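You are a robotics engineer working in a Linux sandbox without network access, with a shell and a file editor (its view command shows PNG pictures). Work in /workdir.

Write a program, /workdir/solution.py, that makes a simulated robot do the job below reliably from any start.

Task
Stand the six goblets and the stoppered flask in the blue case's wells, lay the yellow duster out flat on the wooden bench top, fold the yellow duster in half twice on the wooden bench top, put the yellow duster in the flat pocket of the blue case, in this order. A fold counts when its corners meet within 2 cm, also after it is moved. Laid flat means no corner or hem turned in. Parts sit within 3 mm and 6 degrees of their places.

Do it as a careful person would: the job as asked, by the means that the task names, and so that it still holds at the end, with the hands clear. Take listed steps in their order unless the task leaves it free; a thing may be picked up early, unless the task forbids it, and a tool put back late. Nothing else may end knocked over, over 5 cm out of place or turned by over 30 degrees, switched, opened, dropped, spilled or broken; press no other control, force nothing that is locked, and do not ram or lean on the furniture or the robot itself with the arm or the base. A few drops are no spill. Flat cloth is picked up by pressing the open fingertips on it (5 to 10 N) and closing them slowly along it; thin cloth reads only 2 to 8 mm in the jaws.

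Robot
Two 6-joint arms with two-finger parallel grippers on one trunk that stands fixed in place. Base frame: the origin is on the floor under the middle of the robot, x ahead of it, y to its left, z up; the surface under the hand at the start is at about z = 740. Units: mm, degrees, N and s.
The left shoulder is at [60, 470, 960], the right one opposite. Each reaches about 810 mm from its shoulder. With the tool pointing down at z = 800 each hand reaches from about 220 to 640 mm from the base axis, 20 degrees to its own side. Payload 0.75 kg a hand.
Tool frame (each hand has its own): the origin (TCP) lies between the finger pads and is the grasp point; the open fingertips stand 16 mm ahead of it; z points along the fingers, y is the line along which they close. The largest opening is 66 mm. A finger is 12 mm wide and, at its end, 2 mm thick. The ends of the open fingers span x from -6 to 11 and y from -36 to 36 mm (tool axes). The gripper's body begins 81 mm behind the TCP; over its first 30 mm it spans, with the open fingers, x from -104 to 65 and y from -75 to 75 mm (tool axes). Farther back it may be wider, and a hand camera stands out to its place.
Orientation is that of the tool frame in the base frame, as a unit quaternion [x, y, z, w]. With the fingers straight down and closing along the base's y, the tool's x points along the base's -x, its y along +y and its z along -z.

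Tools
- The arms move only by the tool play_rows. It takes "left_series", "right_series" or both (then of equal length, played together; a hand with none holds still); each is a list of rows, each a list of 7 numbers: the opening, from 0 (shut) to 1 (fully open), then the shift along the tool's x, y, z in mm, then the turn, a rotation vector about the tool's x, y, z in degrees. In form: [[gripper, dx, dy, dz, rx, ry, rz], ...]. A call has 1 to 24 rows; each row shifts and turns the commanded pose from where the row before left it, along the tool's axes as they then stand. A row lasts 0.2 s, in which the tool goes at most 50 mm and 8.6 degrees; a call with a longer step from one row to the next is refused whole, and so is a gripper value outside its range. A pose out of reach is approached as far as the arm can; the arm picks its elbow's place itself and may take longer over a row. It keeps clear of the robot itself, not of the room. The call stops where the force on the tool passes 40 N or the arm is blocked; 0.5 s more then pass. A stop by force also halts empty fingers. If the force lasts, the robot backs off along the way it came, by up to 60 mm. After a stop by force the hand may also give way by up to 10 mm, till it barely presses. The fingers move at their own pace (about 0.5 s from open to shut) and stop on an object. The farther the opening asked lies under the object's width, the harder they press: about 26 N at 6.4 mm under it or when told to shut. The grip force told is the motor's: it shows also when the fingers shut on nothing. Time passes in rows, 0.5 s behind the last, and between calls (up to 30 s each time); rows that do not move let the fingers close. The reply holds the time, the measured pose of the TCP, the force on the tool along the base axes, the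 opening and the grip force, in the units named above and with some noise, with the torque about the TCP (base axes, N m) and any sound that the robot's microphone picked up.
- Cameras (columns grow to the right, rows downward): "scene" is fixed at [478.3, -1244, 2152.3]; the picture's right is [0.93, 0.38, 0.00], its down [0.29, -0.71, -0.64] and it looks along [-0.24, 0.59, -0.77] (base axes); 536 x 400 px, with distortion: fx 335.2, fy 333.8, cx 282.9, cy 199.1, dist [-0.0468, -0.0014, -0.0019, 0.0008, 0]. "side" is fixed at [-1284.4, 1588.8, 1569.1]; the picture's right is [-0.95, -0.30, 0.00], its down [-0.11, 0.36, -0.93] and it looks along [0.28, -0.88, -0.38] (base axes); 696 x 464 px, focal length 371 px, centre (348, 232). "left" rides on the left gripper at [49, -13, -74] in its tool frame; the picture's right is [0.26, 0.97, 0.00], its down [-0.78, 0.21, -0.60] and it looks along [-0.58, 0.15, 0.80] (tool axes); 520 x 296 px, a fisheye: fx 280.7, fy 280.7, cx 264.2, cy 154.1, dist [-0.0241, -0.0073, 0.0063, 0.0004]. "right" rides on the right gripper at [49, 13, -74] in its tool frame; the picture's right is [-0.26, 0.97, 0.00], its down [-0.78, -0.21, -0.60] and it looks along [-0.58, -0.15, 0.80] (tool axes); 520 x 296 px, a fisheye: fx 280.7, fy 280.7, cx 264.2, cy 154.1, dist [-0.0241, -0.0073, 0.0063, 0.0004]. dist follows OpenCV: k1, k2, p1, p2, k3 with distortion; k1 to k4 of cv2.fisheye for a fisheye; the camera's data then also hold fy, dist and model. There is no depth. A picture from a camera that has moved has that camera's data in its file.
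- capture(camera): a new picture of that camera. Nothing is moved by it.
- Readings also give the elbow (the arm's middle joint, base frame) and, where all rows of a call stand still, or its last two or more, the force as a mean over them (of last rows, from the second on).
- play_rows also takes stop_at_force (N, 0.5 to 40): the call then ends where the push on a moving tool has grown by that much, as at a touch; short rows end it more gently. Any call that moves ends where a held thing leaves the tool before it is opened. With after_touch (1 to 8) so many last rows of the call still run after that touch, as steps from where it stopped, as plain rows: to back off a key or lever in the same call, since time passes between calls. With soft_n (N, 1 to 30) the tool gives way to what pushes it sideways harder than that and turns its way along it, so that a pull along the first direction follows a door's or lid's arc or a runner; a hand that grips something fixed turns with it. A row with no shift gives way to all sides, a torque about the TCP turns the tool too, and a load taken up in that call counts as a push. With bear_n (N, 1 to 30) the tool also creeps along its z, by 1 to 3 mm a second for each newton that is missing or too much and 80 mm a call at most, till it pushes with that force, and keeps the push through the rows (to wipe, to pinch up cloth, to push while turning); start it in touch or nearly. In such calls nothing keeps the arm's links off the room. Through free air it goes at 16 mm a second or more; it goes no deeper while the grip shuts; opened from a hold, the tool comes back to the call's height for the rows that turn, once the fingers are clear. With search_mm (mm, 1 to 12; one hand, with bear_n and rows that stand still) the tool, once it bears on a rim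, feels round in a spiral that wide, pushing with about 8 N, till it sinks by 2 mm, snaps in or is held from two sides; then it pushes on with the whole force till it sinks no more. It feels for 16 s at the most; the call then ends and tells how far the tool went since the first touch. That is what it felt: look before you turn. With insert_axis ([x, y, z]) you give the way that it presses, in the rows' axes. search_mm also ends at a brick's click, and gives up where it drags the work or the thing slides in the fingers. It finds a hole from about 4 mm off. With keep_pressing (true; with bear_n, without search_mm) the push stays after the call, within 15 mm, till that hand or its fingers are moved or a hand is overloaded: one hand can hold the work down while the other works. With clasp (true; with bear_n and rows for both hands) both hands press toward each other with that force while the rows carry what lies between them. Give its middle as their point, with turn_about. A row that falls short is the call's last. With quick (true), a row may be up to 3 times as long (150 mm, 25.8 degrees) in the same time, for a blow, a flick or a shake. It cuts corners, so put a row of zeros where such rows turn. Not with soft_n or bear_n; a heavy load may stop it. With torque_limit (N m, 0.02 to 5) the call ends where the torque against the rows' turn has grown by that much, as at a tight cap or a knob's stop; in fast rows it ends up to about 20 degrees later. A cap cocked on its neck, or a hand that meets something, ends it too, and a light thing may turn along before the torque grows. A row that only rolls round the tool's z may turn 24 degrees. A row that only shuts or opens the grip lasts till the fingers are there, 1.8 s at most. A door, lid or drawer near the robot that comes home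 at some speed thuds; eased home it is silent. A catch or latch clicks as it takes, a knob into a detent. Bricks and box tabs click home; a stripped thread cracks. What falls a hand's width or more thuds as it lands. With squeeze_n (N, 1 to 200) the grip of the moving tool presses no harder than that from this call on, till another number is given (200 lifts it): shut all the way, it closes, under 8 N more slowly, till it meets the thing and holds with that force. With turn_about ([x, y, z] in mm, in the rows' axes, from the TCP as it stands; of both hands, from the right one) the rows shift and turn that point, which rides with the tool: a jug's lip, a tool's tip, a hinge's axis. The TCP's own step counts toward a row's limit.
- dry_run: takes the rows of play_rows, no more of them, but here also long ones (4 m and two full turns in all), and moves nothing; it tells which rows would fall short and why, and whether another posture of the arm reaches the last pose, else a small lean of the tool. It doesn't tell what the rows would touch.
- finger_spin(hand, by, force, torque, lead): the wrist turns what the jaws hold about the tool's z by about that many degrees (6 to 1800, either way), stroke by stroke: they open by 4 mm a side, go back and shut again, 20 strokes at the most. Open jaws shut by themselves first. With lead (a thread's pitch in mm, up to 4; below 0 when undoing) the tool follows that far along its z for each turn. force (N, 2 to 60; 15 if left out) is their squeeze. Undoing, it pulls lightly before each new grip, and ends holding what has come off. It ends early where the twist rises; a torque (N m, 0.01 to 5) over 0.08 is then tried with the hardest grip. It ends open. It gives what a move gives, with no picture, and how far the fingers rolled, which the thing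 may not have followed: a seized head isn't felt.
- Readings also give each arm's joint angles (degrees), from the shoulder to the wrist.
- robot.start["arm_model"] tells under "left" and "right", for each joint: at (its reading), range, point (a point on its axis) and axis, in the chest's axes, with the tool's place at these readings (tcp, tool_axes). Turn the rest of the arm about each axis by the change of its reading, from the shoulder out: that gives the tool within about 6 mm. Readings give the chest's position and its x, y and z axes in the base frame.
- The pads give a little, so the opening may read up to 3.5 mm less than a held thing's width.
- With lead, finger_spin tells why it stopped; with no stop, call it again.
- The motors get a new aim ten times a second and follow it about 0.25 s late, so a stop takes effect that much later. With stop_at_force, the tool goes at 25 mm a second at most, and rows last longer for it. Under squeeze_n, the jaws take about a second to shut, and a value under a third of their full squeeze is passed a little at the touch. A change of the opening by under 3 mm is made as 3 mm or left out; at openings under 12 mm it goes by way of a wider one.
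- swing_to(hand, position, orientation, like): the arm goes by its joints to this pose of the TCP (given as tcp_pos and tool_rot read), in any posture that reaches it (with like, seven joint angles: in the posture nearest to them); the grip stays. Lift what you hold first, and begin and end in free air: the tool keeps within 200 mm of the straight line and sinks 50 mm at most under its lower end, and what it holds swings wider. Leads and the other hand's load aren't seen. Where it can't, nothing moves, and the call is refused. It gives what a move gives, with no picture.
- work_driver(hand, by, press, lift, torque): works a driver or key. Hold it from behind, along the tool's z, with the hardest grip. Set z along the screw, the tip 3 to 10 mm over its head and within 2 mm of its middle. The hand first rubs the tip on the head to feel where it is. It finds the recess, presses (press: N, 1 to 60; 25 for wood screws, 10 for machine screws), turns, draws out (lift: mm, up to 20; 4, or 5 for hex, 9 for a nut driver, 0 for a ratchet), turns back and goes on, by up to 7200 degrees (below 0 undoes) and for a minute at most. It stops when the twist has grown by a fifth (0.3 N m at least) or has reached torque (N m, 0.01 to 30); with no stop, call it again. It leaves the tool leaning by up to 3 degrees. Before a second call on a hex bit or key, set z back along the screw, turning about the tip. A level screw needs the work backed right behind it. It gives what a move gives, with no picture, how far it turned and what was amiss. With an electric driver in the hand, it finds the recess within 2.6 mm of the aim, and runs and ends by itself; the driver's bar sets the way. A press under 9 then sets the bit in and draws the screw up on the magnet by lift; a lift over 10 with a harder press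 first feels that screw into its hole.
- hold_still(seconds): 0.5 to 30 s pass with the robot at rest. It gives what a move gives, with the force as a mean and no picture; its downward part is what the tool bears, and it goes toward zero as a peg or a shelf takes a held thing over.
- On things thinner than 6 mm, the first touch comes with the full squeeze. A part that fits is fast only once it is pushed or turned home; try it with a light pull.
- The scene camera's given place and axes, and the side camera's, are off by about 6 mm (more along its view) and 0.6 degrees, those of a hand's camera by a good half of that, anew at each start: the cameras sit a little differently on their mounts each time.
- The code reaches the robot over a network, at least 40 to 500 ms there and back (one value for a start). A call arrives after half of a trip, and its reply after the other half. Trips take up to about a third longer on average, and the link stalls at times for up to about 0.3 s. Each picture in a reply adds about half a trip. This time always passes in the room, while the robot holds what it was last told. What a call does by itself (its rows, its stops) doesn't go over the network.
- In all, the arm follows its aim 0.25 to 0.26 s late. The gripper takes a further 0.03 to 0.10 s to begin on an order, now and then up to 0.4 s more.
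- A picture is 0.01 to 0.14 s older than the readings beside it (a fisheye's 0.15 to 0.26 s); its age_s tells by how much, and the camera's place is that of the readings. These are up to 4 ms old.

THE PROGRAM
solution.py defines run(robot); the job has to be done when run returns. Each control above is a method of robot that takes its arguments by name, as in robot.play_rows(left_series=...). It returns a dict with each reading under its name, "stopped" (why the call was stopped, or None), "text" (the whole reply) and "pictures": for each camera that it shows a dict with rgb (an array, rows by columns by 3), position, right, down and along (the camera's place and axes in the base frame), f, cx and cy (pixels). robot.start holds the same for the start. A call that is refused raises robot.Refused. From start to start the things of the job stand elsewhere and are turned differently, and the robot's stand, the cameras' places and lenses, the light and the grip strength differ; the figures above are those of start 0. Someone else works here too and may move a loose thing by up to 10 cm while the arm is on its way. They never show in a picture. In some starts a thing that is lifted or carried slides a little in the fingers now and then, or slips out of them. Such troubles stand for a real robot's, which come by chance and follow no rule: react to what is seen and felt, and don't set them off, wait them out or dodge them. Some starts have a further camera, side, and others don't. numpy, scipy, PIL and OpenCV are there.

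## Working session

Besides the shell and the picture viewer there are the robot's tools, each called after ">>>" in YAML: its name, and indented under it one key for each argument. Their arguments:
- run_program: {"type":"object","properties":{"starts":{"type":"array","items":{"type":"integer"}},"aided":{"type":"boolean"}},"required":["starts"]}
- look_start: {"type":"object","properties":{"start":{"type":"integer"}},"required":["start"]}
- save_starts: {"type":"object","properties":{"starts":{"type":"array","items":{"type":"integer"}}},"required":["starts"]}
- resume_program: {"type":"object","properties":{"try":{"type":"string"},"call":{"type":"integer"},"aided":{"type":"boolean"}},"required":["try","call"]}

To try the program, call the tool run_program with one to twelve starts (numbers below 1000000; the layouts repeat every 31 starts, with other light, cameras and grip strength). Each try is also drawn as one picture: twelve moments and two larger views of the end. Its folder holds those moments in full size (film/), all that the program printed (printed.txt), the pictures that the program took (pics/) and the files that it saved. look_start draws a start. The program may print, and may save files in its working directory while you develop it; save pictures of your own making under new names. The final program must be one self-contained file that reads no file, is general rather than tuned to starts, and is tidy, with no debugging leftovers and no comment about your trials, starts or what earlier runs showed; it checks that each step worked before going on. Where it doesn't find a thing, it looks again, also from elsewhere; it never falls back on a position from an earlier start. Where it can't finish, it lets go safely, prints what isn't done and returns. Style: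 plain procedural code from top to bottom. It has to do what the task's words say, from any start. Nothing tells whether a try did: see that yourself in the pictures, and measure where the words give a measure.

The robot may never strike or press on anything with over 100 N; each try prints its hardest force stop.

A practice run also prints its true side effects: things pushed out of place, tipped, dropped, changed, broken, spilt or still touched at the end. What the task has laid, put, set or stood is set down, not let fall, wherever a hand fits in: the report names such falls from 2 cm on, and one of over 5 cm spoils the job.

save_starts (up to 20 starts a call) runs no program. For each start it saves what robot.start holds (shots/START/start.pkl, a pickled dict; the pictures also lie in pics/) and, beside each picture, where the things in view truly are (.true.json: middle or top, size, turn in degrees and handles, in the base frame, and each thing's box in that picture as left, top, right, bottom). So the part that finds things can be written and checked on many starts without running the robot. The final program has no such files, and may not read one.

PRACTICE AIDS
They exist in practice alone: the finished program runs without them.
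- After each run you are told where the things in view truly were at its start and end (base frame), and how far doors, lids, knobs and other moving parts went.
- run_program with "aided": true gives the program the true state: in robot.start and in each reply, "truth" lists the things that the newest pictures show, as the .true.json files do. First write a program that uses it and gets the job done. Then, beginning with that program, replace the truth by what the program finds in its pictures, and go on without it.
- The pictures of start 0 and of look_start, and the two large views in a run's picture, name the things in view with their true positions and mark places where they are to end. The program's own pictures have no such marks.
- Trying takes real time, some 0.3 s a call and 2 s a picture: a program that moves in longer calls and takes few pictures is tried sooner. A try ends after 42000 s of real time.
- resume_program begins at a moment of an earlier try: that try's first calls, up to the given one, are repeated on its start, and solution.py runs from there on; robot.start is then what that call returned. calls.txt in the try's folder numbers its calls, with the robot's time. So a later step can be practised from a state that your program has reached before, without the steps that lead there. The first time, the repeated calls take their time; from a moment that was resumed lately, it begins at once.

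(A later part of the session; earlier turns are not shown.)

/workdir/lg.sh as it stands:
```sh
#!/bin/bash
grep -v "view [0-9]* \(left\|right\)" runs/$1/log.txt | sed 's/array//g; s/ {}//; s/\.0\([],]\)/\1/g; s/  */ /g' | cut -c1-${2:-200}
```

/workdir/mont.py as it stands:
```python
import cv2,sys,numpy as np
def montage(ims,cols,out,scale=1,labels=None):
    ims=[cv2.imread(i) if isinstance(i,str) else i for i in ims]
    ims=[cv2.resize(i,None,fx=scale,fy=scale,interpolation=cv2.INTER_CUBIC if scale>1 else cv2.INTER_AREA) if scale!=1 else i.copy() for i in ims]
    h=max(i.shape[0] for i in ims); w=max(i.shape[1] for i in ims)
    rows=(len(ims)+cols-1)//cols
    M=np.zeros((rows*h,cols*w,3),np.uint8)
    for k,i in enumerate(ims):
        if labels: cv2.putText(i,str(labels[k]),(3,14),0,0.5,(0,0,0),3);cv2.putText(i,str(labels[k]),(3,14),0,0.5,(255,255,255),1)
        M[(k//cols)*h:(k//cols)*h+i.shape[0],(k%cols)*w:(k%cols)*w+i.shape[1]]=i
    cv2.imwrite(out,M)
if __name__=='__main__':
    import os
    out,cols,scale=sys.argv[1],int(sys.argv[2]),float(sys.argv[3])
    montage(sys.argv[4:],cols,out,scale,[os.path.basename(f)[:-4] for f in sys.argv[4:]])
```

```bash
cd /workdir; cat src/f_flat.py src/f_fold.py src/f_pack.py
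```

```text
# ---------------------------------------------------------------- laying the duster out

BENT_BACK = np.array([0, 0, 0, 0, -40, 0])       # a wrist that points the fingers up

# How far the hands are ahead of the lower hem, and how high, while hanging cloth comes to lie on the bench.
LAYING = np.array([(0, 258), (37, 226), (86, 188), (158, 122), (218, 58), (242, 30), (290, 22)])


def held_at(hand, spot, height, yaw):
    """The pose for holding cloth over a spot: at `height`, or as much higher as the case needs."""
    ahead = bearing(hand, spot)
    if hand == "right":
        slack = np.interp(length(np.asarray(spot) - shoulder(hand)[:2]), (660, 750), (28, 3))
        yaw = np.clip(yaw, ahead - slack, ahead + slack)
    for more in range(0, 150, 5):
        T = (tips_at if hand == "right" else leaning)(hand, spot, height + more, yaw)
        if T is not None and clearance(hand, T, 0) > 9:
            return T
    return None


def pinch_spot(shape, corner, yaw):
    """The place nearest to a corner where both fingertips stand on the cloth, or None."""
    depth = cv2.distanceTransform(shape["patch"].astype(np.uint8), cv2.DIST_L2, 5)
    spots = level_grid(-45, 46, -45, 46, 0, 1.0)[..., :2].reshape(-1, 2) + corner["tip"]
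    pads = [turn(2, yaw)[:2, :2] @ (x, y * (PINCH_OPENING / 2 + 1)) for x in (-4, 4) for y in (-1, 0, 1)]
    margin = np.min([sample(depth, (spots + pad - MAP_ORIGIN)[:, ::-1]) for pad in pads], axis=0)
    cost = np.where(margin > 5, np.linalg.norm(spots - corner["tip"], axis=1), np.inf)
    return spots[cost.argmin()] if np.isfinite(cost.min()) else None


def corner_pinch(hand, shape, corner, turned):
    """A pinch at a corner with its pleat along one of the hems; after it the wrist can turn by `turned`."""
    ahead, plans = bearing(hand, corner["tip"]), []
    for side in corner["sides"]:
        for flip in (0, 180):
            for off in (0, -8, 8, -16, 16):
                yaw = ahead + wrapped(heading(side) + flip + off - ahead)
                bend = max(abs(yaw - ahead), abs(yaw + turned - bearing(hand, (380, 330))) * (hand == "left"))
                if bend < 140:
                    plans.append((abs(off) + 0.1 * bend, yaw))
    for _, yaw in sorted(plans):
        spot = pinch_spot(shape, corner, yaw)
        T = None if spot is None else pinch_pose(hand, spot, yaw)
        if T is not None:
            return T
    return None


def tail_of(shape, held):
    """The place of the cloth that trails farthest behind where it is held, and its corner if it is one."""
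    points = shape["outline"][~shape["doubtful"]]
    tail = points[np.argmin(points[:, 0] - 0.5 * np.linalg.norm(points - held[:2], axis=1))]
    corner = min(shape["corners"], key=lambda c: length(c["tip"] - tail), default=None)
    dev_print("tail", tail.round(), "held", held.round(), corner and (corner["tip"].round(), round(corner["angle"]), round(heading(corner["inward"])), corner["runs"])); dev_report("")  #DEV
    return tail, corner if corner is not None and length(corner["tip"] - tail) < 15 and tail[0] > 222 else None


def take_hem(shape, skip):
    """Pinch the cloth near its outline, a little way from one of the places that stand out farthest."""
    outline = shape["outline"]
    out = gaussian_filter1d(np.linalg.norm(outline - shape["middle"], axis=1), 3, mode="wrap")
    lobes = np.flatnonzero(out == maximum_filter1d(out, 61, mode="wrap"))
    depth = cv2.distanceTransform(shape["patch"].astype(np.uint8), cv2.DIST_L2, 5)
    for far in np.roll(lobes[np.argsort(-out[lobes])][:4], -skip):
        sides = [outline[(far + s * np.arange(4, 130)) % len(outline)] for s in (1, -1)]
        runs = [straight_run(side) for side in sides]
        for k in np.argsort(runs)[::-1]:
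            for at in range(int(np.clip(runs[k] - 14, 55, 85)), 30, -10):
                middle, along, _ = fit_line(sides[k][at - 12:at + 12])
                spot = middle + 26 * (1 - 2 * k) * np.array([-along[1], along[0]])
                T = pinch_pose("left", spot, nearest_yaw("left", spot, heading(along)))
                if T is not None and depth[tuple(np.rint(spot - MAP_ORIGIN).astype(int))] > 21 and spot[0] > BENCH_EDGE + 25:
                    return pinch("left", T)
    spots = map_points(np.argwhere(depth > min(20, 0.7 * depth.max()))[::150])
    for spot in spots[np.argsort(np.linalg.norm(spots - free_middle(), axis=1))]:
        T = pinch_pose("left", spot, bearing("left", spot))
        if T is not None:
            return pinch("left", T)
    raise GiveUp("the duster lies out of reach")


def first_corner():
    """With the duster hanging from the left hand: clamp its lowest corner from below with the right hand."""
    place, yaw = np.array([380.0, 140.0, 1100.0]), yaw_of("left")
    spot, height = place[:2], 640.0
    lead({"left": [leaning("left", tip_of("left")[:2], 330, yaw)]}, speed=28)
    for _ in range(3):
        lead({"left": [leaning("left", spot, height, yaw)]}, speed=25, rest=5)
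        corner = lowest_corner(place)
        if corner is None:
            break
        R = aimed(bearing("right", corner), 134)
        T = pose(corner + 17 * UP - 4 * R[:, 0] - 3 * R[:, 2], R)
        path = joint_path("right", line(shifted(T, -75 * R[:, 2]), T, 14), BENT_BACK + true_joints("right", tool("right"), USUAL) * [1, 1, 1, 0, 0, 0])
        if path is None or abs(corner[2] - place[2]) > 60:
            spot, height = spot + (place - corner)[:2], min(height + place[2] - corner[2], 700)
            continue
        beside = pose(corner - 190 * toward(bearing("right", corner)) - 40 * UP, aimed(bearing("right", corner), 45))
        go("right", beside)
        swing_joints("right", path[0])
        follow({"right": path}, rest=2)
        if clamp("right"):
            dev_print("corners in tool", carry(inverse(tool("right")), dev_now()).round().tolist(), ARM["right"]["width"])  #DEV
            return
        set_grip("right", FULL)
        follow({"right": path[::-1]})
        swing_joints("right", true_joints("right", beside, USUAL))
    raise Mishap("the hanging duster's lowest corner was missed")


def swing_level():
    """Bring the two hands from one above the other to side by side, with the cloth between them."""
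    apart, yaw = tip_of("left") - tip_of("right"), yaw_of("left")
    goal = true_joints("right", held_at("right", (320, board_side() + 30), 290, 85), USUAL)
    for _ in range(4):
        path = joint_line("right", goal)
        path = list(np.linspace(ARM["right"]["q"], goal, max(len(path), 20) + 1)[1:])
        now = unit(tip_of("left") - tip_of("right"))
        tips = [carry(true_tool("right", q), FINGERTIP) + (length(apart) - 25) * unit(now + k * ((0.15, 1, 0) - now))
                for q, k in zip(path, np.linspace(0, 1, len(path) + 1)[1:])]
        poses = [leaning("left", tip[:2], tip[2] - BENCH, yaw) for tip in tips]
        beside = None if any(T is None for T in poses) else joint_path("left", poses)
        if beside is None or not all(map(holds_cloth, ARM)):
            break
        if not follow({"right": path, "left": beside}):
            return
        for hand in ARM:
            anchor(hand)
    raise Mishap("the hands could not be brought level")


def second_corner():
    """Hang the duster between the two hands, and move the left hand to its lowest corner."""
    y, yaw = board_side() + 45, yaw_of("left")
    span = min(length(tip_of("left") - tip_of("right")), 300)
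    stations = [(200, 290, 230, 290), (200, 150, 230, 150), (300, 135, 320, 125), (390, 90, 450, 50)]
    lead({"right": [held_at("right", (x, y), height, 85) for x, height, _, _ in stations],
          "left": [held_at("left", (x, y + span - 10), height, yaw) for _, _, x, height in stations]}, speed=25)
    dev_now("draped")  #DEV
    let_go(["left"], rise=110)
    for _ in range(5):
        shape = shape_from(glance(box_round((BENCH_EDGE + 50, y + 150), 150), twist=45))
        dev_shape(shape, None, "glance")  #DEV
        if shape is None or shape["doubtful"].all():
            raise Mishap("the draped duster was not seen")
        held = tip_of("right")
        tail, corner = tail_of(shape, held)
        if tail[0] > 258:
            break
        lead({"right": [held_at("right", held[:2] + min(275 - tail[0], 50) * toward(-30)[:2], held[2] - BENCH, 85)]}, speed=14, rest=1)
    if corner is None:
        raise Mishap("no corner trails behind the draped duster")
    hem = max(corner["sides"], key=lambda side: side @ (held[:2] - corner["tip"]))
    turned = wrapped(-90 - heading(hem))
    T = corner_pinch("left", shape, dict(corner, sides=[hem]), turned)
    if T is None:
        raise Mishap("the trailing corner is out of reach")
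    pinch("left", T)
    return yaw_of("left") + turned


def held_line(span, yaws, x, height, aside=0.0):
    y = board_side() + np.interp(x, (300, 550), (55, 42)) + aside
    return {"right": held_at("right", (x, y), height, yaws["right"]),
            "left": held_at("left", (x, y + span), height, yaws["left"])}


def sweep(stations, span, yaws, speed=20.0):
    """Lead the held hem through stations (x, height, and perhaps a shift to the left) in one smooth move."""
    lines = [held_line(span, yaws, *station) for station in stations]
    lead({hand: [poses[hand] for poses in lines] for hand in ARM}, speed)


def hang(yaws):
    """Lift the duster clear of the bench with both hands and draw it taut; returns the span."""
    span = length(tip_of("left") - tip_of("right")) - 15
    sweep([(340, 200), (340, 330)], span, yaws)
    return stretch()


def lay_flat(yaws):
    """Hang the duster by the two held corners and draw it down flat toward the robot."""
    span = length(tip_of("left") - tip_of("right"))
    start = next(x for x in range(540, 400, -4) if all(held_line(span, yaws, x, h)["right"] is not None for h in (300, 258)))
    sweep([(start, 300)], span, yaws)
    play({hand: still_rows(hand, 4) for hand in ARM})
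    sweep([(max(start - ahead, 225), height) for ahead, height in LAYING], span, yaws)
    let_go(list(ARM))


def spread(shape, skip):
    """Find two neighbouring corners by letting the duster hang, and lay it out by them."""
    take_hem(shape, skip)
    first_corner()
    swing_level()
    for _ in range(3):
        yaws = {"left": second_corner(), "right": 85}
        span = hang(yaws)
        dev_now("hung %d" % span)  #DEV
        if 0.68 * DUSTER < span < DUSTER:
            lay_flat(yaws)
            return park("right")
    raise Mishap("no two neighbouring corners were found")


def sides_of(frame):
    return np.linalg.norm(np.roll(frame, -1, 0) - frame, axis=1)


def dents_of(shape, frame):
    """How far the outline stays short of each corner of its frame."""
    return np.array([np.linalg.norm(shape["outline"] - corner, axis=1).min() for corner in frame])


def lies_flat(shape, slack=0.0):
    """Whether the outline is a full square, with no corner or hem missing."""
    frame = frame_of(shape)
    hollow = max(cv2.pointPolygonTest(frame.astype(np.float32), tuple(point), True) for point in shape["outline"][::4])
    dev_print("flat?", round(shape["area"]), "sides", sides_of(frame).round(), "dents", dents_of(shape, frame).round(1), "hollow", round(hollow, 1), "doubt", shape["doubtful"].sum())  #DEV
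    return (shape["area"] > 0.955 * DUSTER ** 2 - 150 * slack and sides_of(frame).min() > DUSTER - 11 - slack / 2
            and max(dents_of(shape, frame).max(), hollow) < 7.5 + slack)


def iron(shape):
    """Draw the duster along the bench away from its worst corner, which unrolls what is tucked under."""
    areas = []
    while shape is not None and shape["area"] > 0.7 * DUSTER ** 2 and not lies_flat(shape):
        areas.append(shape["area"])
        if len(areas) > 9 or len(areas) > 4 and areas[-1] < areas[-5] + 400:
            break
        frame = frame_of(shape)
        dents, middle = dents_of(shape, frame), frame.mean(0)
        shift = 58 * unit(middle - frame[dents.argmax() if dents.max() > 7.5 else len(areas) % 4])
        low, high = (frame + shift).min(0), (frame + shift).max(0)
        if low[0] < BENCH_EDGE - 10 or low[1] < board_side() + 15 or high[0] > 680 or high[1] > board_side() + 560:
            shift = free_middle() - shift / 2 - middle
        slide(frame, shift, 0)
        shape = survey(box_round(middle + shift, 320))
        dev_report("ironed")  #DEV
    return shape


def find_duster():
    """Map the duster wherever it lies on the bench."""
    for offset in ((30, 0), (220, 50), (30, 250), (30, -280)):
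        shape = survey(box_round(free_middle() + offset, 380))
        if shape is not None:
            return shape
    raise GiveUp("the duster was not found on the bench")


# ---------------------------------------------------------------- folding

# As LAYING, for cloth that hangs doubled.
HALF_LAYING = np.array([(0, 138), (24, 114), (60, 86), (104, 48), (130, 18), (144, 8)])
OVERHANG = 27.0                  # of the duster over the bench's end, for a clamp on both its faces


def resurvey(points, share):
    """Map the duster again; it has to cover about this share of its full size."""
    shape = survey(points)
    if shape is None or not 0.86 * share < shape["area"] / DUSTER ** 2 < 1.17 * share:
        raise Mishap("the duster does not lie as it should")
    return shape


def lengthwise(frame):
    """The heading of the frame's near and far sides."""
    return heading(frame[3] + frame[2] - frame[0] - frame[1])


def middle_pinches(frame):
    """Pinches for both hands at the middles of the side hems, with their pleats in line; None if out of reach."""
    right, left = ((near + far) / 2 if min(frame[:, 0]) > BENCH_EDGE - 5 else far + DUSTER / 2 * unit(near - far)
                   for near, far in (frame[[0, 1]], frame[[3, 2]]))
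    across = unit(left - right)
    for off, inset in product((0, -5, 5, -10, 10), (14, 22, 30, 9)):
        poses = {"left": pinch_pose("left", left - 14 * across, heading(-across)),
                 "right": pinch_pose("right", right + inset * across, heading(across) + off)}
        if all(T is not None for T in poses.values()):
            return poses
    return None


def folding_place(yaw):
    """Where the flat duster's middle is to lie for the right hand to reach the middle of its right hem."""
    y = board_side() + 56
    for x in range(395, 295, -5):
        if pinch_pose("right", (x + 18, y), yaw) is not None:
            return np.array([x, y]) + 122 * toward(yaw)[:2]
    raise GiveUp("the right hand cannot reach the bench beside the case")


def take_middles(shape):
    """Slide the flat duster to where both hands reach it, and pinch the middles of its side hems.

    Returns how far its far hem lies to the left of its near one."""
    yaw = 86
    goal = folding_place(yaw)
    for _ in range(8):
        frame = frame_of(shape)
        frame = np.roll(frame, -int(np.argmin([abs(wrapped(heading(frame[k - 1] - frame[k]) - yaw)) for k in range(4)])), 0)
        poses = middle_pinches(frame)
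        dev_print("frame", frame.round().tolist(), "goal", goal.round(), yaw); dev_report("")  #DEV
        if poses is not None:
            dev_mark("placed")  #DEV
            for hand, T in poses.items():
                pinch(hand, T)
            return DUSTER * unit(frame[1] + frame[2] - frame[0] - frame[3]) @ unit(frame[2] - frame[1])
        slide(frame, goal - frame.mean(0), yaw - lengthwise(frame))
        shape = resurvey(box_round(goal, 330), 0.95)
    raise Mishap("the flat duster could not be slid within both hands' reach")


def first_fold(shape):
    """Lift the duster by its middle line till both halves hang together, and lay them down."""
    skew, yaws = take_middles(shape), {"right": 90, "left": -90}
    lead({hand: [raised(hand, tool(hand), 150)] for hand in ARM}, speed=14)
    span, drift = length(tip_of("left") - tip_of("right")), np.clip(4 * skew, 0, 36)
    sweep([(436, 170, drift)], span - 5, yaws)
    span = stretch() - 10
    dev_print("skew", round(skew, 1), "drift", round(drift)); dev_now("hanging"); dev_mark("fold1up")  #DEV
    # Drawn down a little sideways, the upper half comes to lie that way on the lower one.
    sweep([(436 - ahead, height, drift * (1 - ahead / HALF_LAYING[-1, 0])) for ahead, height in HALF_LAYING], span, yaws, speed=14)
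    let_go(list(ARM))
    park("right")
    strip = resurvey(box_round((360, board_side() + 180), 300), 0.5)
    dev_folded("FOLD1", strip); dev_mark("fold1")  #DEV
    return strip


def bench_end():
    """How far to the left the bench reaches: there the colour of its wood ends."""
    for y in (520, 620, 420) if "bench end" not in WORLD else ():
        go("left", overhead(box_round((420, y), 300), 90), grip=FULL, rest=2)
        view = snap("left")
        r, _, b = np.moveaxis(view["image"] + 8, -1, 0)
        warmth = np.where(ARM["left"]["fingers"] | grown(yellowness(view) > 0.6, 3), np.nan, np.log(r / b))
        warmth = sample(warmth.astype(np.float32), project(view, level_grid(280, 520, y - 150, y + 250, BENCH, 1.0)), np.nan)
        steps = np.ma.masked_invalid(cv2.blur(warmth[:, :-8] - warmth[:, 8:], (5, 1)))
        step = np.where(steps.count(0) > 60, np.ma.median(steps, 0).filled(0), 0)
        dev_print("bench end", y - 146 + step.argmax(), step.max(), view["T"][:3, 3].round(), "board says", carry(WORLD["board"], [-45, 727, 0])[1])  #DEV
        if step.max() > 0.1 and steps.count(0)[max(step.argmax() - 6, 0):step.argmax() + 7].min() > 60:
            WORLD["bench end"] = y - 146.0 + step.argmax()
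            break
    if "bench end" not in WORLD:
        raise GiveUp("the bench's left end was not found")
    return WORLD["bench end"]


def sloping(spot, height, lean, yaw=0.0):
    """The left hand's pose with its fingers leaning to the left (or right) and closing in that plane."""
    R = turn(2, yaw) @ turn(0, lean) @ aimed(0)
    return pose(np.array([spot[0], spot[1], BENCH + height]) - R @ FINGERTIP, R)


def slide_to_end(shape, share):
    """Draw the folded duster along the bench till its left side sticks out over the bench's end."""
    for _ in range(8):
        frame = frame_of(shape)
        end, along = (frame[2] + frame[3]) / 2, toward(lengthwise(frame))[:2]
        shift, swivel = np.array([np.clip(end[0], 345, 400), bench_end() + OVERHANG]) - end, 90 - lengthwise(frame)
        dev_print("to end", shift.round(), round(swivel))  #DEV
        if -6 < shift[1] < 4 and abs(swivel) < 5 and abs(shift[0]) < 15:
            return frame
        if shift[1] > 150:
            shift = shift * min(1, 170 / length(shift), (shift[1] - 40) / shift[1])
        arm = -58 * along if shift[1] > 0 else -(length(frame[2] - frame[1]) - 40) * along
        drag(end + arm, shift + turn(2, swivel)[:2, :2] @ arm - arm, swivel, across=True)
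        shape = resurvey(frame + shift, share)
    raise Mishap("the folded duster could not be slid to the bench's end")


def clamp_end(frame, inset):
    """Clamp the side that sticks out, `inset` from its far corner."""
    yaw = lengthwise(frame) - 90
    spot = frame[2] + inset * unit(frame[3] - frame[2])
    T = sloping(spot + (bench_end() + 2 - spot[1]) * toward(yaw + 90)[:2], 4, -45, yaw)
    before = shifted(T, -60 * T[:3, 2])
    go("left", shifted(before, 60 * UP), grip=FULL)
    trace("left", line(tool("left"), before) + line(before, T, 12), rest=2)
    if not clamp("left"):
        raise Mishap("the clamp at the bench's end missed")
    dev_print("clamp tip", tip_of("left").round(1), ARM["left"]["width"], ARM["left"]["force"]); dev_now("clamped")  #DEV


def unclamp():
    set_grip("left", 16)
    T = tool("left")
    trace("left", line(T, shifted(T, -45 * T[:3, 2]), 9))
    lead({"left": [raised("left", tool("left"), 60)]})


def second_fold(strip):
    """Clamp one end of the strip and carry it over to the other end."""
    frame = slide_to_end(strip, 0.5)
    dev_folded("at end", strip, frame); WORLD["frame"] = frame; dev_mark("atend")  #DEV
    clamp_end(frame, 52)
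    yaw, tip = lengthwise(frame) - 90, tip_of("left")[:2]
    way = -toward(yaw + 90)[:2]
    reach = (frame[1:3].mean(0) - tip) @ way - 3.5
    lead({"left": [sloping(tip + reach * (1 - np.cos(a)) * way, 4 + 4 * a / np.pi + 0.88 * reach * np.sin(a) ** 1.4,
                           -45 + 95 * a / np.pi, yaw) for a in np.linspace(0, np.pi, 29)[1:]]}, speed=30, rest=1)
    unclamp()
    square = resurvey(box_round(frame.mean(0) + 70 * way, 190), 0.25)
    dev_folded("FOLD2", square); dev_mark("fold2")  #DEV
    return square


# ---------------------------------------------------------------- into the pocket

POCKET_MIDDLE = np.array([-60.5, 0.0, POCKET])       # in the case's frame
POCKET_SIZE = np.array([181.0, 192.0])

# As LAYING, for the duster folded twice and clamped beside its corners.
SQUARE_LAYING = np.array([(0, 122), (16, 102), (48, 72), (84, 42), (106, 18), (116, 8)])


def turn_square(square):
    """Turn the folded duster by a quarter, pressing near its corners, so that its hems face the bench's end."""
    frame = frame_of(square)
    spot = frame[1] + 58 * unit(frame.mean(0) - frame[1])
    goal = np.array([405, min(spot[1] + 170, bench_end() - 55)])
    if not drag(spot, goal - spot, 180 - lengthwise(frame), opening=44, across=True):
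        raise Mishap("the folded duster is out of reach")
    square = resurvey(box_round(goal - 30, 190), 0.25)
    dev_folded("turned", square)  #DEV
    return square


def over_pocket(x, y, height):
    """The left hand's pose over a place in the pocket, leaning as far as the reach needs."""
    spot = carry(WORLD["case"], POCKET_MIDDLE + (x, y, 0))
    for lean in range(20, 80, 2):
        T = sloping(spot, POCKET - BENCH + height, -lean, heading(WORLD["case"][:3, 0]))
        if reachable("left", shifted(T, 10 * toward(bearing("left", spot)))):
            return T
    return None


def carry_to_pocket(square):
    """Clamp all layers beside their corners, and draw the square down into the pocket from the right to the left."""
    frame = slide_to_end(turn_square(square), 0.25)
    WORLD["frame"] = frame; dev_mark("atend2")  #DEV
    clamp_end(frame, 38)
    tip = tip_of("left")[:2]
    lead({"left": [sloping(tip - (0, back), height, lean) for back, height, lean in ((10, 60, -30), (50, 150, -20), (110, 210, -20))]}, speed=14)
    lead({"left": [over_pocket(0, -55, 190)]}, speed=22, rest=5)
    lead({"left": [over_pocket(0.3 * ahead - 4, ahead - 66, height) for ahead, height in SQUARE_LAYING]}, speed=12, rest=1)
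    unclamp()


def in_pocket():
    """Look whether the duster lies wholly in the pocket, and set it straight there."""
    for _ in range(3):
        middle = carry(WORLD["case"], POCKET_MIDDLE)
        go("left", overhead(box_round(middle, 200), 135), grip=FULL, rest=2)
        view = snap("left")
        follow_case(view, 4)
        shape = shape_from(bench_map(view, POCKET + 4))
        dev_shape(shape, None, "glance"); dev_folded("PACKED", shape); dev_mark("packed")  #DEV
        if shape is None or shape["area"] < 0.2 * DUSTER ** 2:
            return False
        frame, square = frame_of(shape), heading(WORLD["case"][:3, 1])
        places = carry(inverse(WORLD["case"]), np.c_[shape["outline"], shape["outline"][:, 0] * 0]) - POCKET_MIDDLE
        room = (POCKET_SIZE / 2 - np.abs(places[:, :2])).min()
        swivel = wrapped(4 * (square - lengthwise(frame))) / 4
        dev_print("room", round(room), "off", (frame.mean(0) - middle[:2]).round(), "turned", round(-swivel))  #DEV
        if room > 3 and abs(swivel) < 12:
            return True
        drag(frame.mean(0), middle[:2] - frame.mean(0), swivel, opening=44, across=True, floor=POCKET + 4)
    return room > -3


def see_to_duster():
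    """Lay the duster out, fold it twice and put it in the pocket; after a mishap, begin again."""
    WORLD["rods"] = [(carry(WORLD["case"], (x, y, POCKET)), carry(WORLD["case"], (x, y, 885 if radius > 20 else 830)), radius + 3)
                     for x, y, radius in WELLS]
    for attempt in range(14):
        try:
            shape = iron(find_duster())
            if shape is None:
                continue
            if not lies_flat(shape, min(2.0 * attempt, 7)):
                dev_print("SPREAD"); dev_budget()  #DEV
                spread(shape, attempt)
                continue
            dev_report("FLAT"); dev_mark("flat")  #DEV
            carry_to_pocket(second_fold(first_fold(shape)))
            if in_pocket():
                return
        except Mishap as mishap:
            dev_print("MISHAP", mishap); dev_now("mishap")  #DEV
            put_duster_down()
    raise GiveUp("the duster is not folded and in the pocket")
```

```bash
cd /workdir; cat src/z_dev.py src/t_lib.py src/t_cloth.py build.sh; sed -n 1,75p src/b_see.py; grep -n "^def " src/b_see.py
```

```text
# ---------------------------------------------------------------- development harness
import pickle, time, traceback
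DEV = dict(views=[], calls=[], lines=[], n=0)
RESUME = None
np.set_printoptions(linewidth=200, suppress=True, precision=1)


class Spy:
    def __init__(self, robot):
        self._r, self.start, self.Refused = robot, robot.start, robot.Refused
        DEV["truth"] = robot.start.get("truth"); DEV["clock"] = robot.start.get("clock")

    def __getattr__(self, name):
        def call(**k):
            r = getattr(self._r, name)(**k)
            DEV["n"] += 1
            DEV["truth"] = r.get("truth")
            for t in dev_truth("blue presentation case"): WORLD.setdefault("true_case", np.r_[t["centre"][:2], 0])
            DEV["clock"] = r.get("clock", DEV.get("clock"))
            DEV["calls"].append((DEV["n"], name, {a: b for a, b in k.items() if "series" not in a}, r["text"], r.get("truth")))
            return r
        return call


def dev_print(*a):
    DEV["lines"].append("[%d %.0fs] " % (DEV["n"], DEV.get("clock") or 0) + " ".join(str(x) for x in a))


def dev_view(view):
    view["id"] = len(DEV["views"]); view["call"] = DEV["n"]; view["truth"] = DEV.get("truth")
    view["tools"] = {h: tool(h) for h in ARM}; view["mount"] = mount(view["hand"]); view["case"] = WORLD.get("case")
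    DEV["views"].append(view)


def dev_truth(name):
    return [t for t in DEV.get("truth") or [] if t["name"] == name]


def dev_map():
    """truth frame -> program frame"""
    return WORLD["board"] @ pose(-WORLD["true_case"])


def dev_cloth():
    t = dev_truth("yellow duster")
    if not t:
        dev_scene(); t = dev_truth("yellow duster")
    if not t:
        return None
    return carry(dev_map(), t[0]["own_corners"])


def dev_report(tag):
    t = dev_truth("yellow duster")
    if t:
        c = dev_cloth()
        dev_print(tag, "open", t[0]["lies_open"], "top", t[0]["top_z"], "corners", c.round().tolist(),
                  "sides", [round(length(c[i] - c[(i + 1) % 4])) for i in range(4)] + [round(length(c[i] - c[i + 2])) for i in range(2)], {k: v for k, v in t[0].items() if k not in ("name", "centre", "corners", "top_z", "own_corners", "lies_open", "box")})


def dev_now(tag=None):
    dev_scene()
    if tag: dev_report(tag)
    return dev_cloth()


def dev_mark(name):
    take_readings(WORLD["robot"].play_rows(left_series=still_rows("left", 1)))
    dev_print("MARK", name, "call", DEV["n"])
    pickle.dump((DEV["n"], ARM, {k: v for k, v in WORLD.items() if k not in ("robot", "views")}), open("mark_%s.pkl" % name, "wb"))


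def dev_resume(robot):
    if not RESUME:
        return False
    import base64
    marks = [pickle.loads(base64.b64decode(m)) for m in RESUME]
    def off(m):
        if "left_tcp_pos" not in robot.start: return 0
        return sum(length(chain(h, m[1][h]["q"])[0][:3, 3] - robot.start[h + "_tcp_pos"]) for h in ARM)
    DEV["n"], arm, world = min(marks, key=off)
    for h in ARM: ARM[h].update(arm[h])
    WORLD.update(world); WORLD["robot"] = robot; WORLD.setdefault("board", WORLD["case"]); WORLD.setdefault("misses", []); WORLD.setdefault("seated", []); WORLD.setdefault("in vain", [])
    if "left_tcp_pos" in robot.start: take_readings(robot.start)
    if "lens" not in ARM["left"]: v = snap("left"); ARM["left"]["lens"] = {k: v[k] for k in ("f", "fy", "cx", "cy", "dist")}; DEV["views"].clear()
    return True


def dev_scene():
    WORLD["robot"].capture(camera="scene")


def dev_save():
    for v in DEV["views"]:
        for k in [k for k, x in v.items() if k != "rgb" and isinstance(x, np.ndarray) and x.size > 20000]:
            del v[k]
    pickle.dump(dict(views=DEV["views"], calls=DEV["calls"], arm=ARM, world={k: v for k, v in WORLD.items() if k != "robot"},
                     extra=DEV.get("extra"), shown=DEV.get("shown")), open("log.pkl", "wb"))
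    open("log.txt", "w").write("\n".join(DEV["lines"]) + "\n")


def run(robot):
    t = time.time()
    try:
        main(Spy(robot))
    except Exception:
        dev_print(" | ".join(l.strip() for l in traceback.format_exc().splitlines() if "File" in l or ":" in l[:25])[-330:]); print(traceback.format_exc()[-80:])
    dev_print("real time", round(time.time() - t))
    dev_save()


def dev_draw(shape, flat, views, truth=None, centre=None):
    c = np.rint(centre if centre is not None else (shape["middle"] if shape else np.array([450, 250])))
    G = level_grid(c[0] - 200, c[0] + 200, c[1] - 200, c[1] + 200, BENCH + 1, 1.0)[::-1, ::-1]
    im = np.zeros((400, 400, 3), np.float32); done = np.zeros((400, 400), bool)
    for v in views:
        v.setdefault("image", v["rgb"].astype(np.float32))
        px = project(v, G); ok = sample((~ARM[v["hand"]]["fingers"]).astype(np.float32), px) > 0.99
        im[ok & ~done] = sample(v["image"], px)[ok & ~done]; done |= ok
    im = im.astype(np.uint8).copy()
    P = lambda p: (int(round(c[1] + 199 - p[1])), int(round(c[0] + 199 - p[0])))
    if shape:
        for p, d in zip(shape["outline"][::3], shape["doubtful"][::3]): cv2.circle(im, P(p), 0, (255, 0, 0) if d else (0, 0, 255), -1)
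        for k in shape["corners"]:
            cv2.line(im, P(k["at"]), P(k["at"] + 20 * k["inward"]), (255, 0, 255), 1)
            cv2.putText(im, "%d %.1f %.1f %d/%d" % (k["angle"], k["blunt"], k["rough"], *k["runs"]), (min(max(P(k["at"])[0] - 50, 0), 280), P(k["at"] - 14 * k["inward"])[1] + 4), 0, 0.36, (0, 0, 0), 1, cv2.LINE_AA)
    if truth is not None:
        for i, p in enumerate(truth):
            cv2.circle(im, P(p), 4, (0, 160, 0) if p[2] < 745 else (255, 0, 0), 1); cv2.putText(im, str(i), (P(p)[0] + 4, P(p)[1] - 4), 0, 0.4, (0, 110, 0), 1)
    return im


def dev_shape(shape, flat, tag="map", centre=None):
    views = [v for v in DEV["views"][DEV.get("mapped", 0):] if not v.get("board") and v["width"] > 60 and v["T"][2, 3] > 950][-5:] if tag == "map" else DEV["views"][-1:]
    DEV["mapped"] = len(DEV["views"])
    t = dev_truth("yellow duster")
    v = DEV["views"][-1]; v["tag"] = tag; v["group"] = [w["id"] for w in views]
    DEV.setdefault("shown", {})[v["id"]] = dev_draw(shape, flat, views, dev_cloth() if t and "true_case" in WORLD else None, centre)
    dev_print(tag, "view", v["id"], "n", len(views), "area", shape and shape["area"], "open", t and t[0]["lies_open"])


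def dev_press(T, aim):
    arm = ARM["right"]
    dev_print("press", gap(tool("right"), T).round(1), "F", arm["force"], arm["width"])


def dev_folded(tag, shape, frame=None):
    if shape is None: return dev_print(tag, "no shape")
    frame = frame_of(shape) if frame is None else frame
    c = dev_cloth(); t = dev_truth("yellow duster")[0] if c is not None else None
    text = ""
    if c is not None:
        d = {(i, j): length(c[i] - c[j]) for i in range(4) for j in range(i)}
        text = "open %.2f corners %s" % (t["lies_open"], c.round().astype(int).tolist())
        text += " APART %s" % sorted(round(v) for v in d.values() if v < 100)
    dev_print(tag, "area", round(shape["area"]), "sides", sides_of(frame).round().astype(int).tolist(), "dents", dents_of(shape, frame).round().astype(int).tolist(), text)


def dev_budget():
    DEV["mishaps"] = DEV.get("mishaps", 0) + 1
    if DEV["mishaps"] > DEV.get("budget", 99): raise GiveUp("dev budget")


def dev_begin(robot):
    if not dev_resume(robot):
        wake_up(robot)
        park("left"); calibrate("right"); park("right"); calibrate("left")
        anchor("left"); dev_mark("cal")

def main(robot):
    dev_begin(robot)
    DEV["budget"] = 3
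    park("right")
    see_to_duster()
    dev_print("CLOTH DONE")
#!/bin/bash
# build.sh TESTFILE [MARK.pkl ...] : development build (the mark that fits robot.start is used)
cd /workdir; cat src/[a-s]_*.py src/z_dev.py src/t_lib.py src/$1.py > solution.py; shift
if [ -n "$1" ]; then echo "RESUME = []" >> solution.py; fi
for m in "$@"; do echo "RESUME.append('$(base64 -w0 $m)')" >> solution.py; python3 -c "import pickle;print('$m call',pickle.load(open('$m','rb'))[0])"; done
python3 -c "import solution"


# ---------------------------------------------------------------- pictures

def told_camera(picture):
    u, _, vt = np.linalg.svd(np.array([picture["right"], picture["down"], picture["along"]]).T)
    return pose(picture["position"], u @ vt)


def project(view, points, T=None):
    """Pixels of world points in a hand camera's picture."""
    T = view["T"] if T is None else T
    c = (np.asarray(points, float) - T[:3, 3]) @ T[:3, :3]
    r = np.hypot(c[..., 0], c[..., 1]) + 1e-9
    a = np.arctan2(r, c[..., 2])
    k, a2 = view["dist"], np.minimum(a * a, 2.0)
    scale = a * (1 + a2 * (k[0] + a2 * (k[1] + a2 * (k[2] + a2 * k[3])))) / r
    return np.stack([view["f"] * scale * c[..., 0] + view["cx"], view["fy"] * scale * c[..., 1] + view["cy"]], -1)


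def rays(view, pixels):
    """World directions of pixels."""
    pixels = np.asarray(pixels, float)
    x, y = (pixels[..., 0] - view["cx"]) / view["f"], (pixels[..., 1] - view["cy"]) / view["fy"]
    d = np.hypot(x, y) + 1e-9
    a, k = d, view["dist"]
    for _ in range(5):
        a2 = a * a
        a = d / (1 + a2 * (k[0] + a2 * (k[1] + a2 * (k[2] + a2 * k[3]))))
    return np.stack([np.sin(a) * x / d, np.sin(a) * y / d, np.cos(a)], -1) @ view["T"][:3, :3].T


def on_level(view, pixels, z):
    """Where the rays of pixels meet the height z."""
    d, eye = rays(view, pixels), view["T"][:3, 3]
    return eye + d * ((z - eye[2]) / np.minimum(d[..., 2], -1e-3))[..., None]


def sample(image, pixels, outside=0.0):
    flat = np.asarray(pixels, np.float32).reshape(-1, 2)
    count = len(flat)
    grid = np.resize(flat, (count // 1024 + 1, 1024, 2))
    got = cv2.remap(image, grid[..., 0], grid[..., 1], cv2.INTER_LINEAR,
                    borderMode=cv2.BORDER_CONSTANT, borderValue=(outside,) * 4)
    return got.reshape(-1, *image.shape[2:])[:count].reshape(*np.shape(pixels)[:-1], *image.shape[2:])


def level_grid(x0, x1, y0, y1, z, step):
    x, y = np.meshgrid(np.arange(x0, x1, step), np.arange(y0, y1, step), indexing="ij")
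    return np.stack([x, y, np.full(x.shape, float(z))], -1)


def chroma(colour):
    c = np.asarray(colour, float) + 8
    return c / c.sum(-1, keepdims=True)


def disk(radius):
    return cv2.getStructuringElement(cv2.MORPH_ELLIPSE, (2 * radius + 1,) * 2)


def grown(mask, radius):
    return cv2.dilate(mask.astype(np.uint8), disk(radius)) > 0


def finger_mask(views):
    """The pixels that the open fingers cover: those that stay dark and grey from picture to picture."""
    smooth = np.array([cv2.GaussianBlur(view["image"], (0, 0), 1.0) for view in views])
    top, low = smooth.max(-1), smooth.min(-1)
    dull = np.mean((top < 150) & (top - low < 14 + 0.18 * top), axis=0) > 0.7
    _, labels = cv2.connectedComponents(cv2.morphologyEx(dull.astype(np.uint8), cv2.MORPH_OPEN, disk(2)))
    mask = np.zeros(labels.shape, np.uint8)
    for label in np.argsort(-np.bincount(labels.ravel())[1:])[:2] + 1:
        cv2.drawContours(mask, cv2.findContours((labels == label).astype(np.uint8), cv2.RETR_EXTERNAL,
                                                cv2.CHAIN_APPROX_SIMPLE)[0], -1, 1, -1)
5:def told_camera(picture):
10:def project(view, points, T=None):
21:def rays(view, pixels):
33:def on_level(view, pixels, z):
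39:def sample(image, pixels, outside=0.0):
48:def level_grid(x0, x1, y0, y1, z, step):
53:def chroma(colour):
58:def disk(radius):
62:def grown(mask, radius):
66:def finger_mask(views):
79:def snap(hand):
102:def case_edges(eye, board):
138:def edge_normals(view, T, points, tangents, normals):
146:def profiles(image, at, n, offsets):
153:def best_steps(slope, merit, offsets):
163:def inside(view, pixels, margin=3):
168:def find_case_edges(view, T, reach):
191:def pixel_slopes(view, T, points, n):
197:def track_case(view, guess, doubt):
219:def match_case(view):
244:def fix_view(view, guess=None):
260:def follow_case(view, spread):
276:def look(hand):
280:def viewing_pose(hand, target, yaw, tilt, distance):
287:def park(hand):
291:def recentre(hand):
303:def calibrate(hand):
```

```bash
cd /workdir; ls runs | tr '\n' ' '; echo; for r in runs/026* runs/027* runs/028*; do echo == $r; grep -i "corners" $r/log.txt | cut -c1-260 | head -12; done; cat up.py cl.sh
```

```text
003_start0 004_start1 004_start3 005_start14 005_start4 005_start5 005_start7 006_start0 007_start19 007_start5 008_start1 008_start4 009_start17 009_start5 010_start5 011_start17 011_start5 012_start5 013_start5 014_start5 015_start5 016_start5 017_start5 018_start5 019_start5 020_start5 021_start5 022_start5 023_start5 024_start5 025_start0 025_start5 026_start5 027_start5 028_start0 028_start5 029_start5 030_start5 031_start10 031_start14 031_start18 031_start19 031_start2 031_start27 031_start4 031_start7 032_start19 032_start2 033_start2 034_start2 035_start19 035_start2 036_start2 036_start4 037_start2 037_start4 038_start2 039_start1 039_start14 039_start4 039_start7 040_start5 041_start5 042_start5 043_start5 044_start0 044_start5 045_start0 045_start5 046_start0 046_start5 047_start5 048_start0 049_start5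 050_start0 051_start5 052_start0 053_start5 054_start0 055_start0 056_start0 057_start0 058_start0 059_start10 059_start13 059_start3 059_start4 
== runs/026_start5
[46 71s] hung open 0.14 top 1135.0 corners [[354.0, 161.0, 899.0], [310.0, 237.0, 925.0], [379.0, 144.0, 1026.0], [360.0, 175.0, 974.0]] sides [92, 153, 63, 77] {}
[50 80s] seen open 0.14 top 1136.0 corners [[351.0, 161.0, 899.0], [310.0, 237.0, 925.0], [379.0, 144.0, 1027.0], [358.0, 174.0, 974.0]] sides [90, 154, 64, 76] {}
[52 82s] seen open 0.14 top 1135.0 corners [[352.0, 160.0, 899.0], [311.0, 237.0, 925.0], [380.0, 144.0, 1026.0], [359.0, 174.0, 974.0]] sides [91, 153, 63, 77] {}
[54 84s] seen open 0.14 top 1135.0 corners [[352.0, 160.0, 899.0], [310.0, 237.0, 925.0], [380.0, 143.0, 1026.0], [359.0, 174.0, 974.0]] sides [91, 154, 64, 77] {}
[56 86s] seen open 0.14 top 1135.0 corners [[352.0, 160.0, 899.0], [310.0, 237.0, 925.0], [380.0, 143.0, 1027.0], [359.0, 174.0, 974.0]] sides [91, 155, 65, 77] {}
[57 86s] hung open 0.14 top 1135.0 corners [[352.0, 160.0, 899.0], [311.0, 237.0, 925.0], [380.0, 143.0, 1027.0], [359.0, 174.0, 974.0]] sides [91, 154, 65, 77] {}
[59 89s] at open 0.14 top 1136.0 corners [[351.0, 160.0, 899.0], [310.0, 237.0, 925.0], [379.0, 144.0, 1027.0], [358.0, 174.0, 974.0]] sides [91, 154, 64, 77] {}
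[62 92s] shut open 0.14 top 1136.0 corners [[354.0, 163.0, 900.0], [308.0, 236.0, 925.0], [380.0, 144.0, 1027.0], [363.0, 177.0, 974.0]] sides [90, 155, 64, 76] {}
[67 102s] released open 0.14 top 1014.0 corners [[343.0, 187.0, 1002.0], [375.0, 155.0, 812.0], [404.0, 276.0, 743.0], [330.0, 167.0, 758.0]] sides [195, 142, 133, 245] {}
[70 108s] corner1 open 0.11 top 1199.0 corners [[345.0, 186.0, 1199.0], [402.0, 168.0, 984.0], [370.0, 228.0, 839.0], [334.0, 235.0, 940.0]] sides [223, 160, 107, 264] {}
[72 113s] seen open 0.12 top 1202.0 corners [[345.0, 185.0, 1202.0], [402.0, 168.0, 987.0], [370.0, 228.0, 842.0], [334.0, 236.0, 943.0]] sides [223, 160, 108, 264] {}
[74 116s] seen open 0.12 top 1203.0 corners [[344.0, 185.0, 1203.0], [402.0, 168.0, 988.0], [370.0, 228.0, 844.0], [333.0, 235.0, 945.0]] sides [223, 159, 108, 263] {}
== runs/027_start5
[46 71s] hung open 0.14 top 1135.0 corners [[354.0, 161.0, 899.0], [310.0, 237.0, 925.0], [379.0, 144.0, 1026.0], [360.0, 175.0, 974.0]] sides [92, 153, 63, 77] {}
[48 74s] hung open 0.13 top 1308.0 corners [[319.0, 154.0, 1048.0], [360.0, 228.0, 1072.0], [394.0, 141.0, 1208.0], [349.0, 124.0, 1147.0]] sides [88, 165, 78, 107] {}
[55 86s] hung open 0.13 top 1310.0 corners [[323.0, 152.0, 1051.0], [359.0, 229.0, 1075.0], [394.0, 142.0, 1211.0], [348.0, 125.0, 1149.0]] sides [88, 165, 79, 104] {}
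[64 103s] corner1 open 0.1 top 1204.0 corners [[346.0, 166.0, 1200.0], [297.0, 182.0, 988.0], [384.0, 217.0, 845.0], [301.0, 194.0, 938.0]] sides [218, 171, 127, 267] {}
[67 107s] corner1 open 0.11 top 1203.0 corners [[346.0, 166.0, 1200.0], [297.0, 186.0, 987.0], [391.0, 210.0, 845.0], [301.0, 201.0, 938.0]] sides [219, 172, 130, 268] {}
[72 116s] mid open 0.2 top 1153.0 corners [[376.0, 127.0, 1153.0], [384.0, 121.0, 928.0], [405.0, 317.0, 943.0], [398.0, 105.0, 890.0]] sides [225, 198, 219, 265] {}
[75 122s] diagonal open 0.25 top 1038.0 corners [[412.0, 91.0, 1034.0], [510.0, 232.0, 838.0], [619.0, 394.0, 1028.0], [525.0, 239.0, 843.0]] sides [260, 272, 259, 267] {}
[85 132s] laid open 0.36 top 779.0 corners [[279.0, 181.0, 774.0], [492.0, 244.0, 742.0], [488.0, 487.0, 765.0], [500.0, 256.0, 746.0]] sides [224, 244, 232, 235] {}
[92 145s] triangle open 0.39 top 756.0 corners [[299.0, 154.0, 746.0], [492.0, 244.0, 742.0], [517.0, 475.0, 741.0], [500.0, 256.0, 746.0]] sides [213, 232, 220, 225] {}
== runs/028_start0
[30 42s] heap open 0.25 top 792.0 corners [[403.0, 283.0, 741.0], [404.0, 343.0, 764.0], [595.0, 347.0, 741.0], [448.0, 218.0, 745.0]] sides [64, 192, 197, 79] {}
[40 66s] hung open 0.13 top 1324.0 corners [[354.0, 168.0, 1049.0], [359.0, 151.0, 1061.0], [383.0, 181.0, 1232.0], [317.0, 144.0, 1168.0]] sides [21, 175, 99, 127] {}
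[42 68s] hung open 0.13 top 1342.0 corners [[328.0, 166.0, 1065.0], [339.0, 148.0, 1080.0], [368.0, 185.0, 1250.0], [303.0, 144.0, 1186.0]] sides [26, 177, 100, 126] {}
[50 83s] hung open 0.13 top 1342.0 corners [[331.0, 166.0, 1066.0], [339.0, 147.0, 1081.0], [367.0, 185.0, 1250.0], [303.0, 145.0, 1187.0]] sides [26, 176, 99, 126] {}
[58 99s] corner1 open 0.14 top 1220.0 corners [[327.0, 147.0, 1200.0], [331.0, 154.0, 1213.0], [272.0, 116.0, 978.0], [332.0, 119.0, 980.0]] sides [15, 245, 60, 222] {}
[64 106s] corner1 open 0.13 top 1221.0 corners [[327.0, 147.0, 1200.0], [332.0, 154.0, 1213.0], [266.0, 119.0, 980.0], [324.0, 125.0, 981.0]] sides [16, 245, 58, 220] {}
[70 116s] diagonal open 0.13 top 1003.0 corners [[239.0, 71.0, 1001.0], [244.0, 81.0, 1003.0], [169.0, 57.0, 765.0], [239.0, 51.0, 761.0]] sides [11, 251, 70, 241] {}
[77 125s] laid open 0.3 top 814.0 corners [[428.0, 39.0, 811.0], [435.0, 47.0, 814.0], [239.0, -5.0, 741.0], [266.0, 28.0, 741.0]] sides [11, 215, 43, 177] {}
[83 136s] triangle open 0.3 top 814.0 corners [[428.0, 40.0, 811.0], [435.0, 48.0, 814.0], [240.0, -5.0, 741.0], [266.0, 27.0, 741.0]] sides [11, 214, 41, 177] {}
[93 149s] pinched open 0.3 top 813.0 corners [[428.0, 40.0, 810.0], [435.0, 48.0, 813.0], [240.0, -5.0, 741.0], [266.0, 27.0, 741.0]] sides [11, 214, 41, 176] {}
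[101 167s] hanging open 0.12 top 1082.0 corners [[332.0, 41.0, 1079.0], [338.0, 51.0, 1082.0], [255.0, 24.0, 844.0], [324.0, 31.0, 839.0]] sides [11, 253, 69, 240] {}
[110 181s] laid open 0.29 top 774.0 corners [[280.0, 43.0, 766.0], [284.0, 53.0, 770.0], [376.0, 52.0, 741.0], [459.0, 27.0, 741.0]] sides [12, 96, 86, 182] {}
== runs/028_start5
[34 47s] heap open 0.28 top 793.0 corners [[363.0, 335.0, 741.0], [393.0, 373.0, 766.0], [566.0, 413.0, 741.0], [477.0, 264.0, 741.0]] sides [54, 179, 173, 134] {}
[44 68s] hung open 0.14 top 1319.0 corners [[328.0, 163.0, 1057.0], [356.0, 222.0, 1083.0], [343.0, 132.0, 1215.0], [339.0, 127.0, 1156.0]] sides [70, 160, 59, 106] {}
[46 70s] hung open 0.14 top 1328.0 corners [[321.0, 159.0, 1064.0], [373.0, 216.0, 1088.0], [350.0, 140.0, 1224.0], [344.0, 137.0, 1165.0]] sides [81, 158, 59, 106] {}
[54 85s] hung open 0.14 top 1328.0 corners [[324.0, 160.0, 1064.0], [373.0, 220.0, 1089.0], [349.0, 141.0, 1225.0], [343.0, 137.0, 1166.0]] sides [81, 159, 59, 106] {}
[62 100s] corner1 open 0.1 top 1217.0 corners [[332.0, 150.0, 1209.0], [296.0, 185.0, 974.0], [320.0, 233.0, 850.0], [311.0, 146.0, 965.0]] sides [240, 135, 145, 245] {}
[68 108s] corner1 open 0.1 top 1217.0 corners [[332.0, 150.0, 1209.0], [300.0, 187.0, 973.0], [324.0, 235.0, 850.0], [315.0, 145.0, 964.0]] sides [241, 134, 146, 246] {}
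[74 118s] diagonal open 0.23 top 1005.0 corners [[241.0, 171.0, 1004.0], [265.0, 341.0, 796.0], [309.0, 533.0, 984.0], [279.0, 359.0, 816.0]] sides [270, 272, 244, 269] {}
[81 127s] laid open 0.48 top 818.0 corners [[431.0, 134.0, 815.0], [298.0, 323.0, 741.0], [502.0, 498.0, 749.0], [325.0, 339.0, 741.0]] sides [242, 269, 238, 242] {}
[87 136s] triangle open 0.5 top 815.0 corners [[430.0, 133.0, 812.0], [298.0, 323.0, 741.0], [503.0, 498.0, 741.0], [325.0, 338.0, 741.0]] sides [242, 270, 239, 241] {}
[95 150s] pinched open 0.52 top 812.0 corners [[430.0, 133.0, 809.0], [292.0, 312.0, 741.0], [484.0, 500.0, 741.0], [320.0, 326.0, 741.0]] sides [236, 269, 239, 232] {}
[103 168s] hanging open 0.1 top 1092.0 corners [[334.0, 137.0, 1087.0], [347.0, 223.0, 838.0], [389.0, 224.0, 741.0], [330.0, 201.0, 836.0]] sides [264, 106, 114, 259] {}
[112 182s] laid open 0.31 top 775.0 corners [[286.0, 140.0, 773.0], [485.0, 217.0, 741.0], [508.0, 178.0, 744.0], [485.0, 178.0, 740.0]] sides [216, 45, 23, 206] {}
import pickle,numpy as np,cv2,sys
from mont import montage
# up.py RUN cols scale [ids] : views turned upright (+ maps) -> v/a.png
L=pickle.load(open('/workdir/runs/%s/log.pkl'%sys.argv[1],'rb')); V=L['views']; S=L.get('shown') or {}
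if len(sys.argv)>4: V=[V[int(i)] for i in sys.argv[4].split(',')]
ims=[];lab=[]
for v in V:
    ims.append(v['rgb'][::-1,::-1,::-1].copy()); lab.append(str(v['id'])+v['hand'][0]+' c%d'%v['call'])
    if v['id'] in S: ims.append(cv2.resize(S[v['id']][:,:,::-1],(296,296),interpolation=cv2.INTER_AREA)); lab.append('map')
montage(ims,int(sys.argv[2]),'/workdir/v/a.png',float(sys.argv[3]),lab)
#!/bin/bash
# compact cloth log
for r in runs/$1*; do echo == $r; ./lg.sh ${r#runs/} ${2:-400} | grep -v "glance view\|\] shut\|MARK\|^.[0-9]* [0-9]*s. open" | sed 's/ down \[.*//; s/ top [0-9.]*//; s/, /,/g'; done
```

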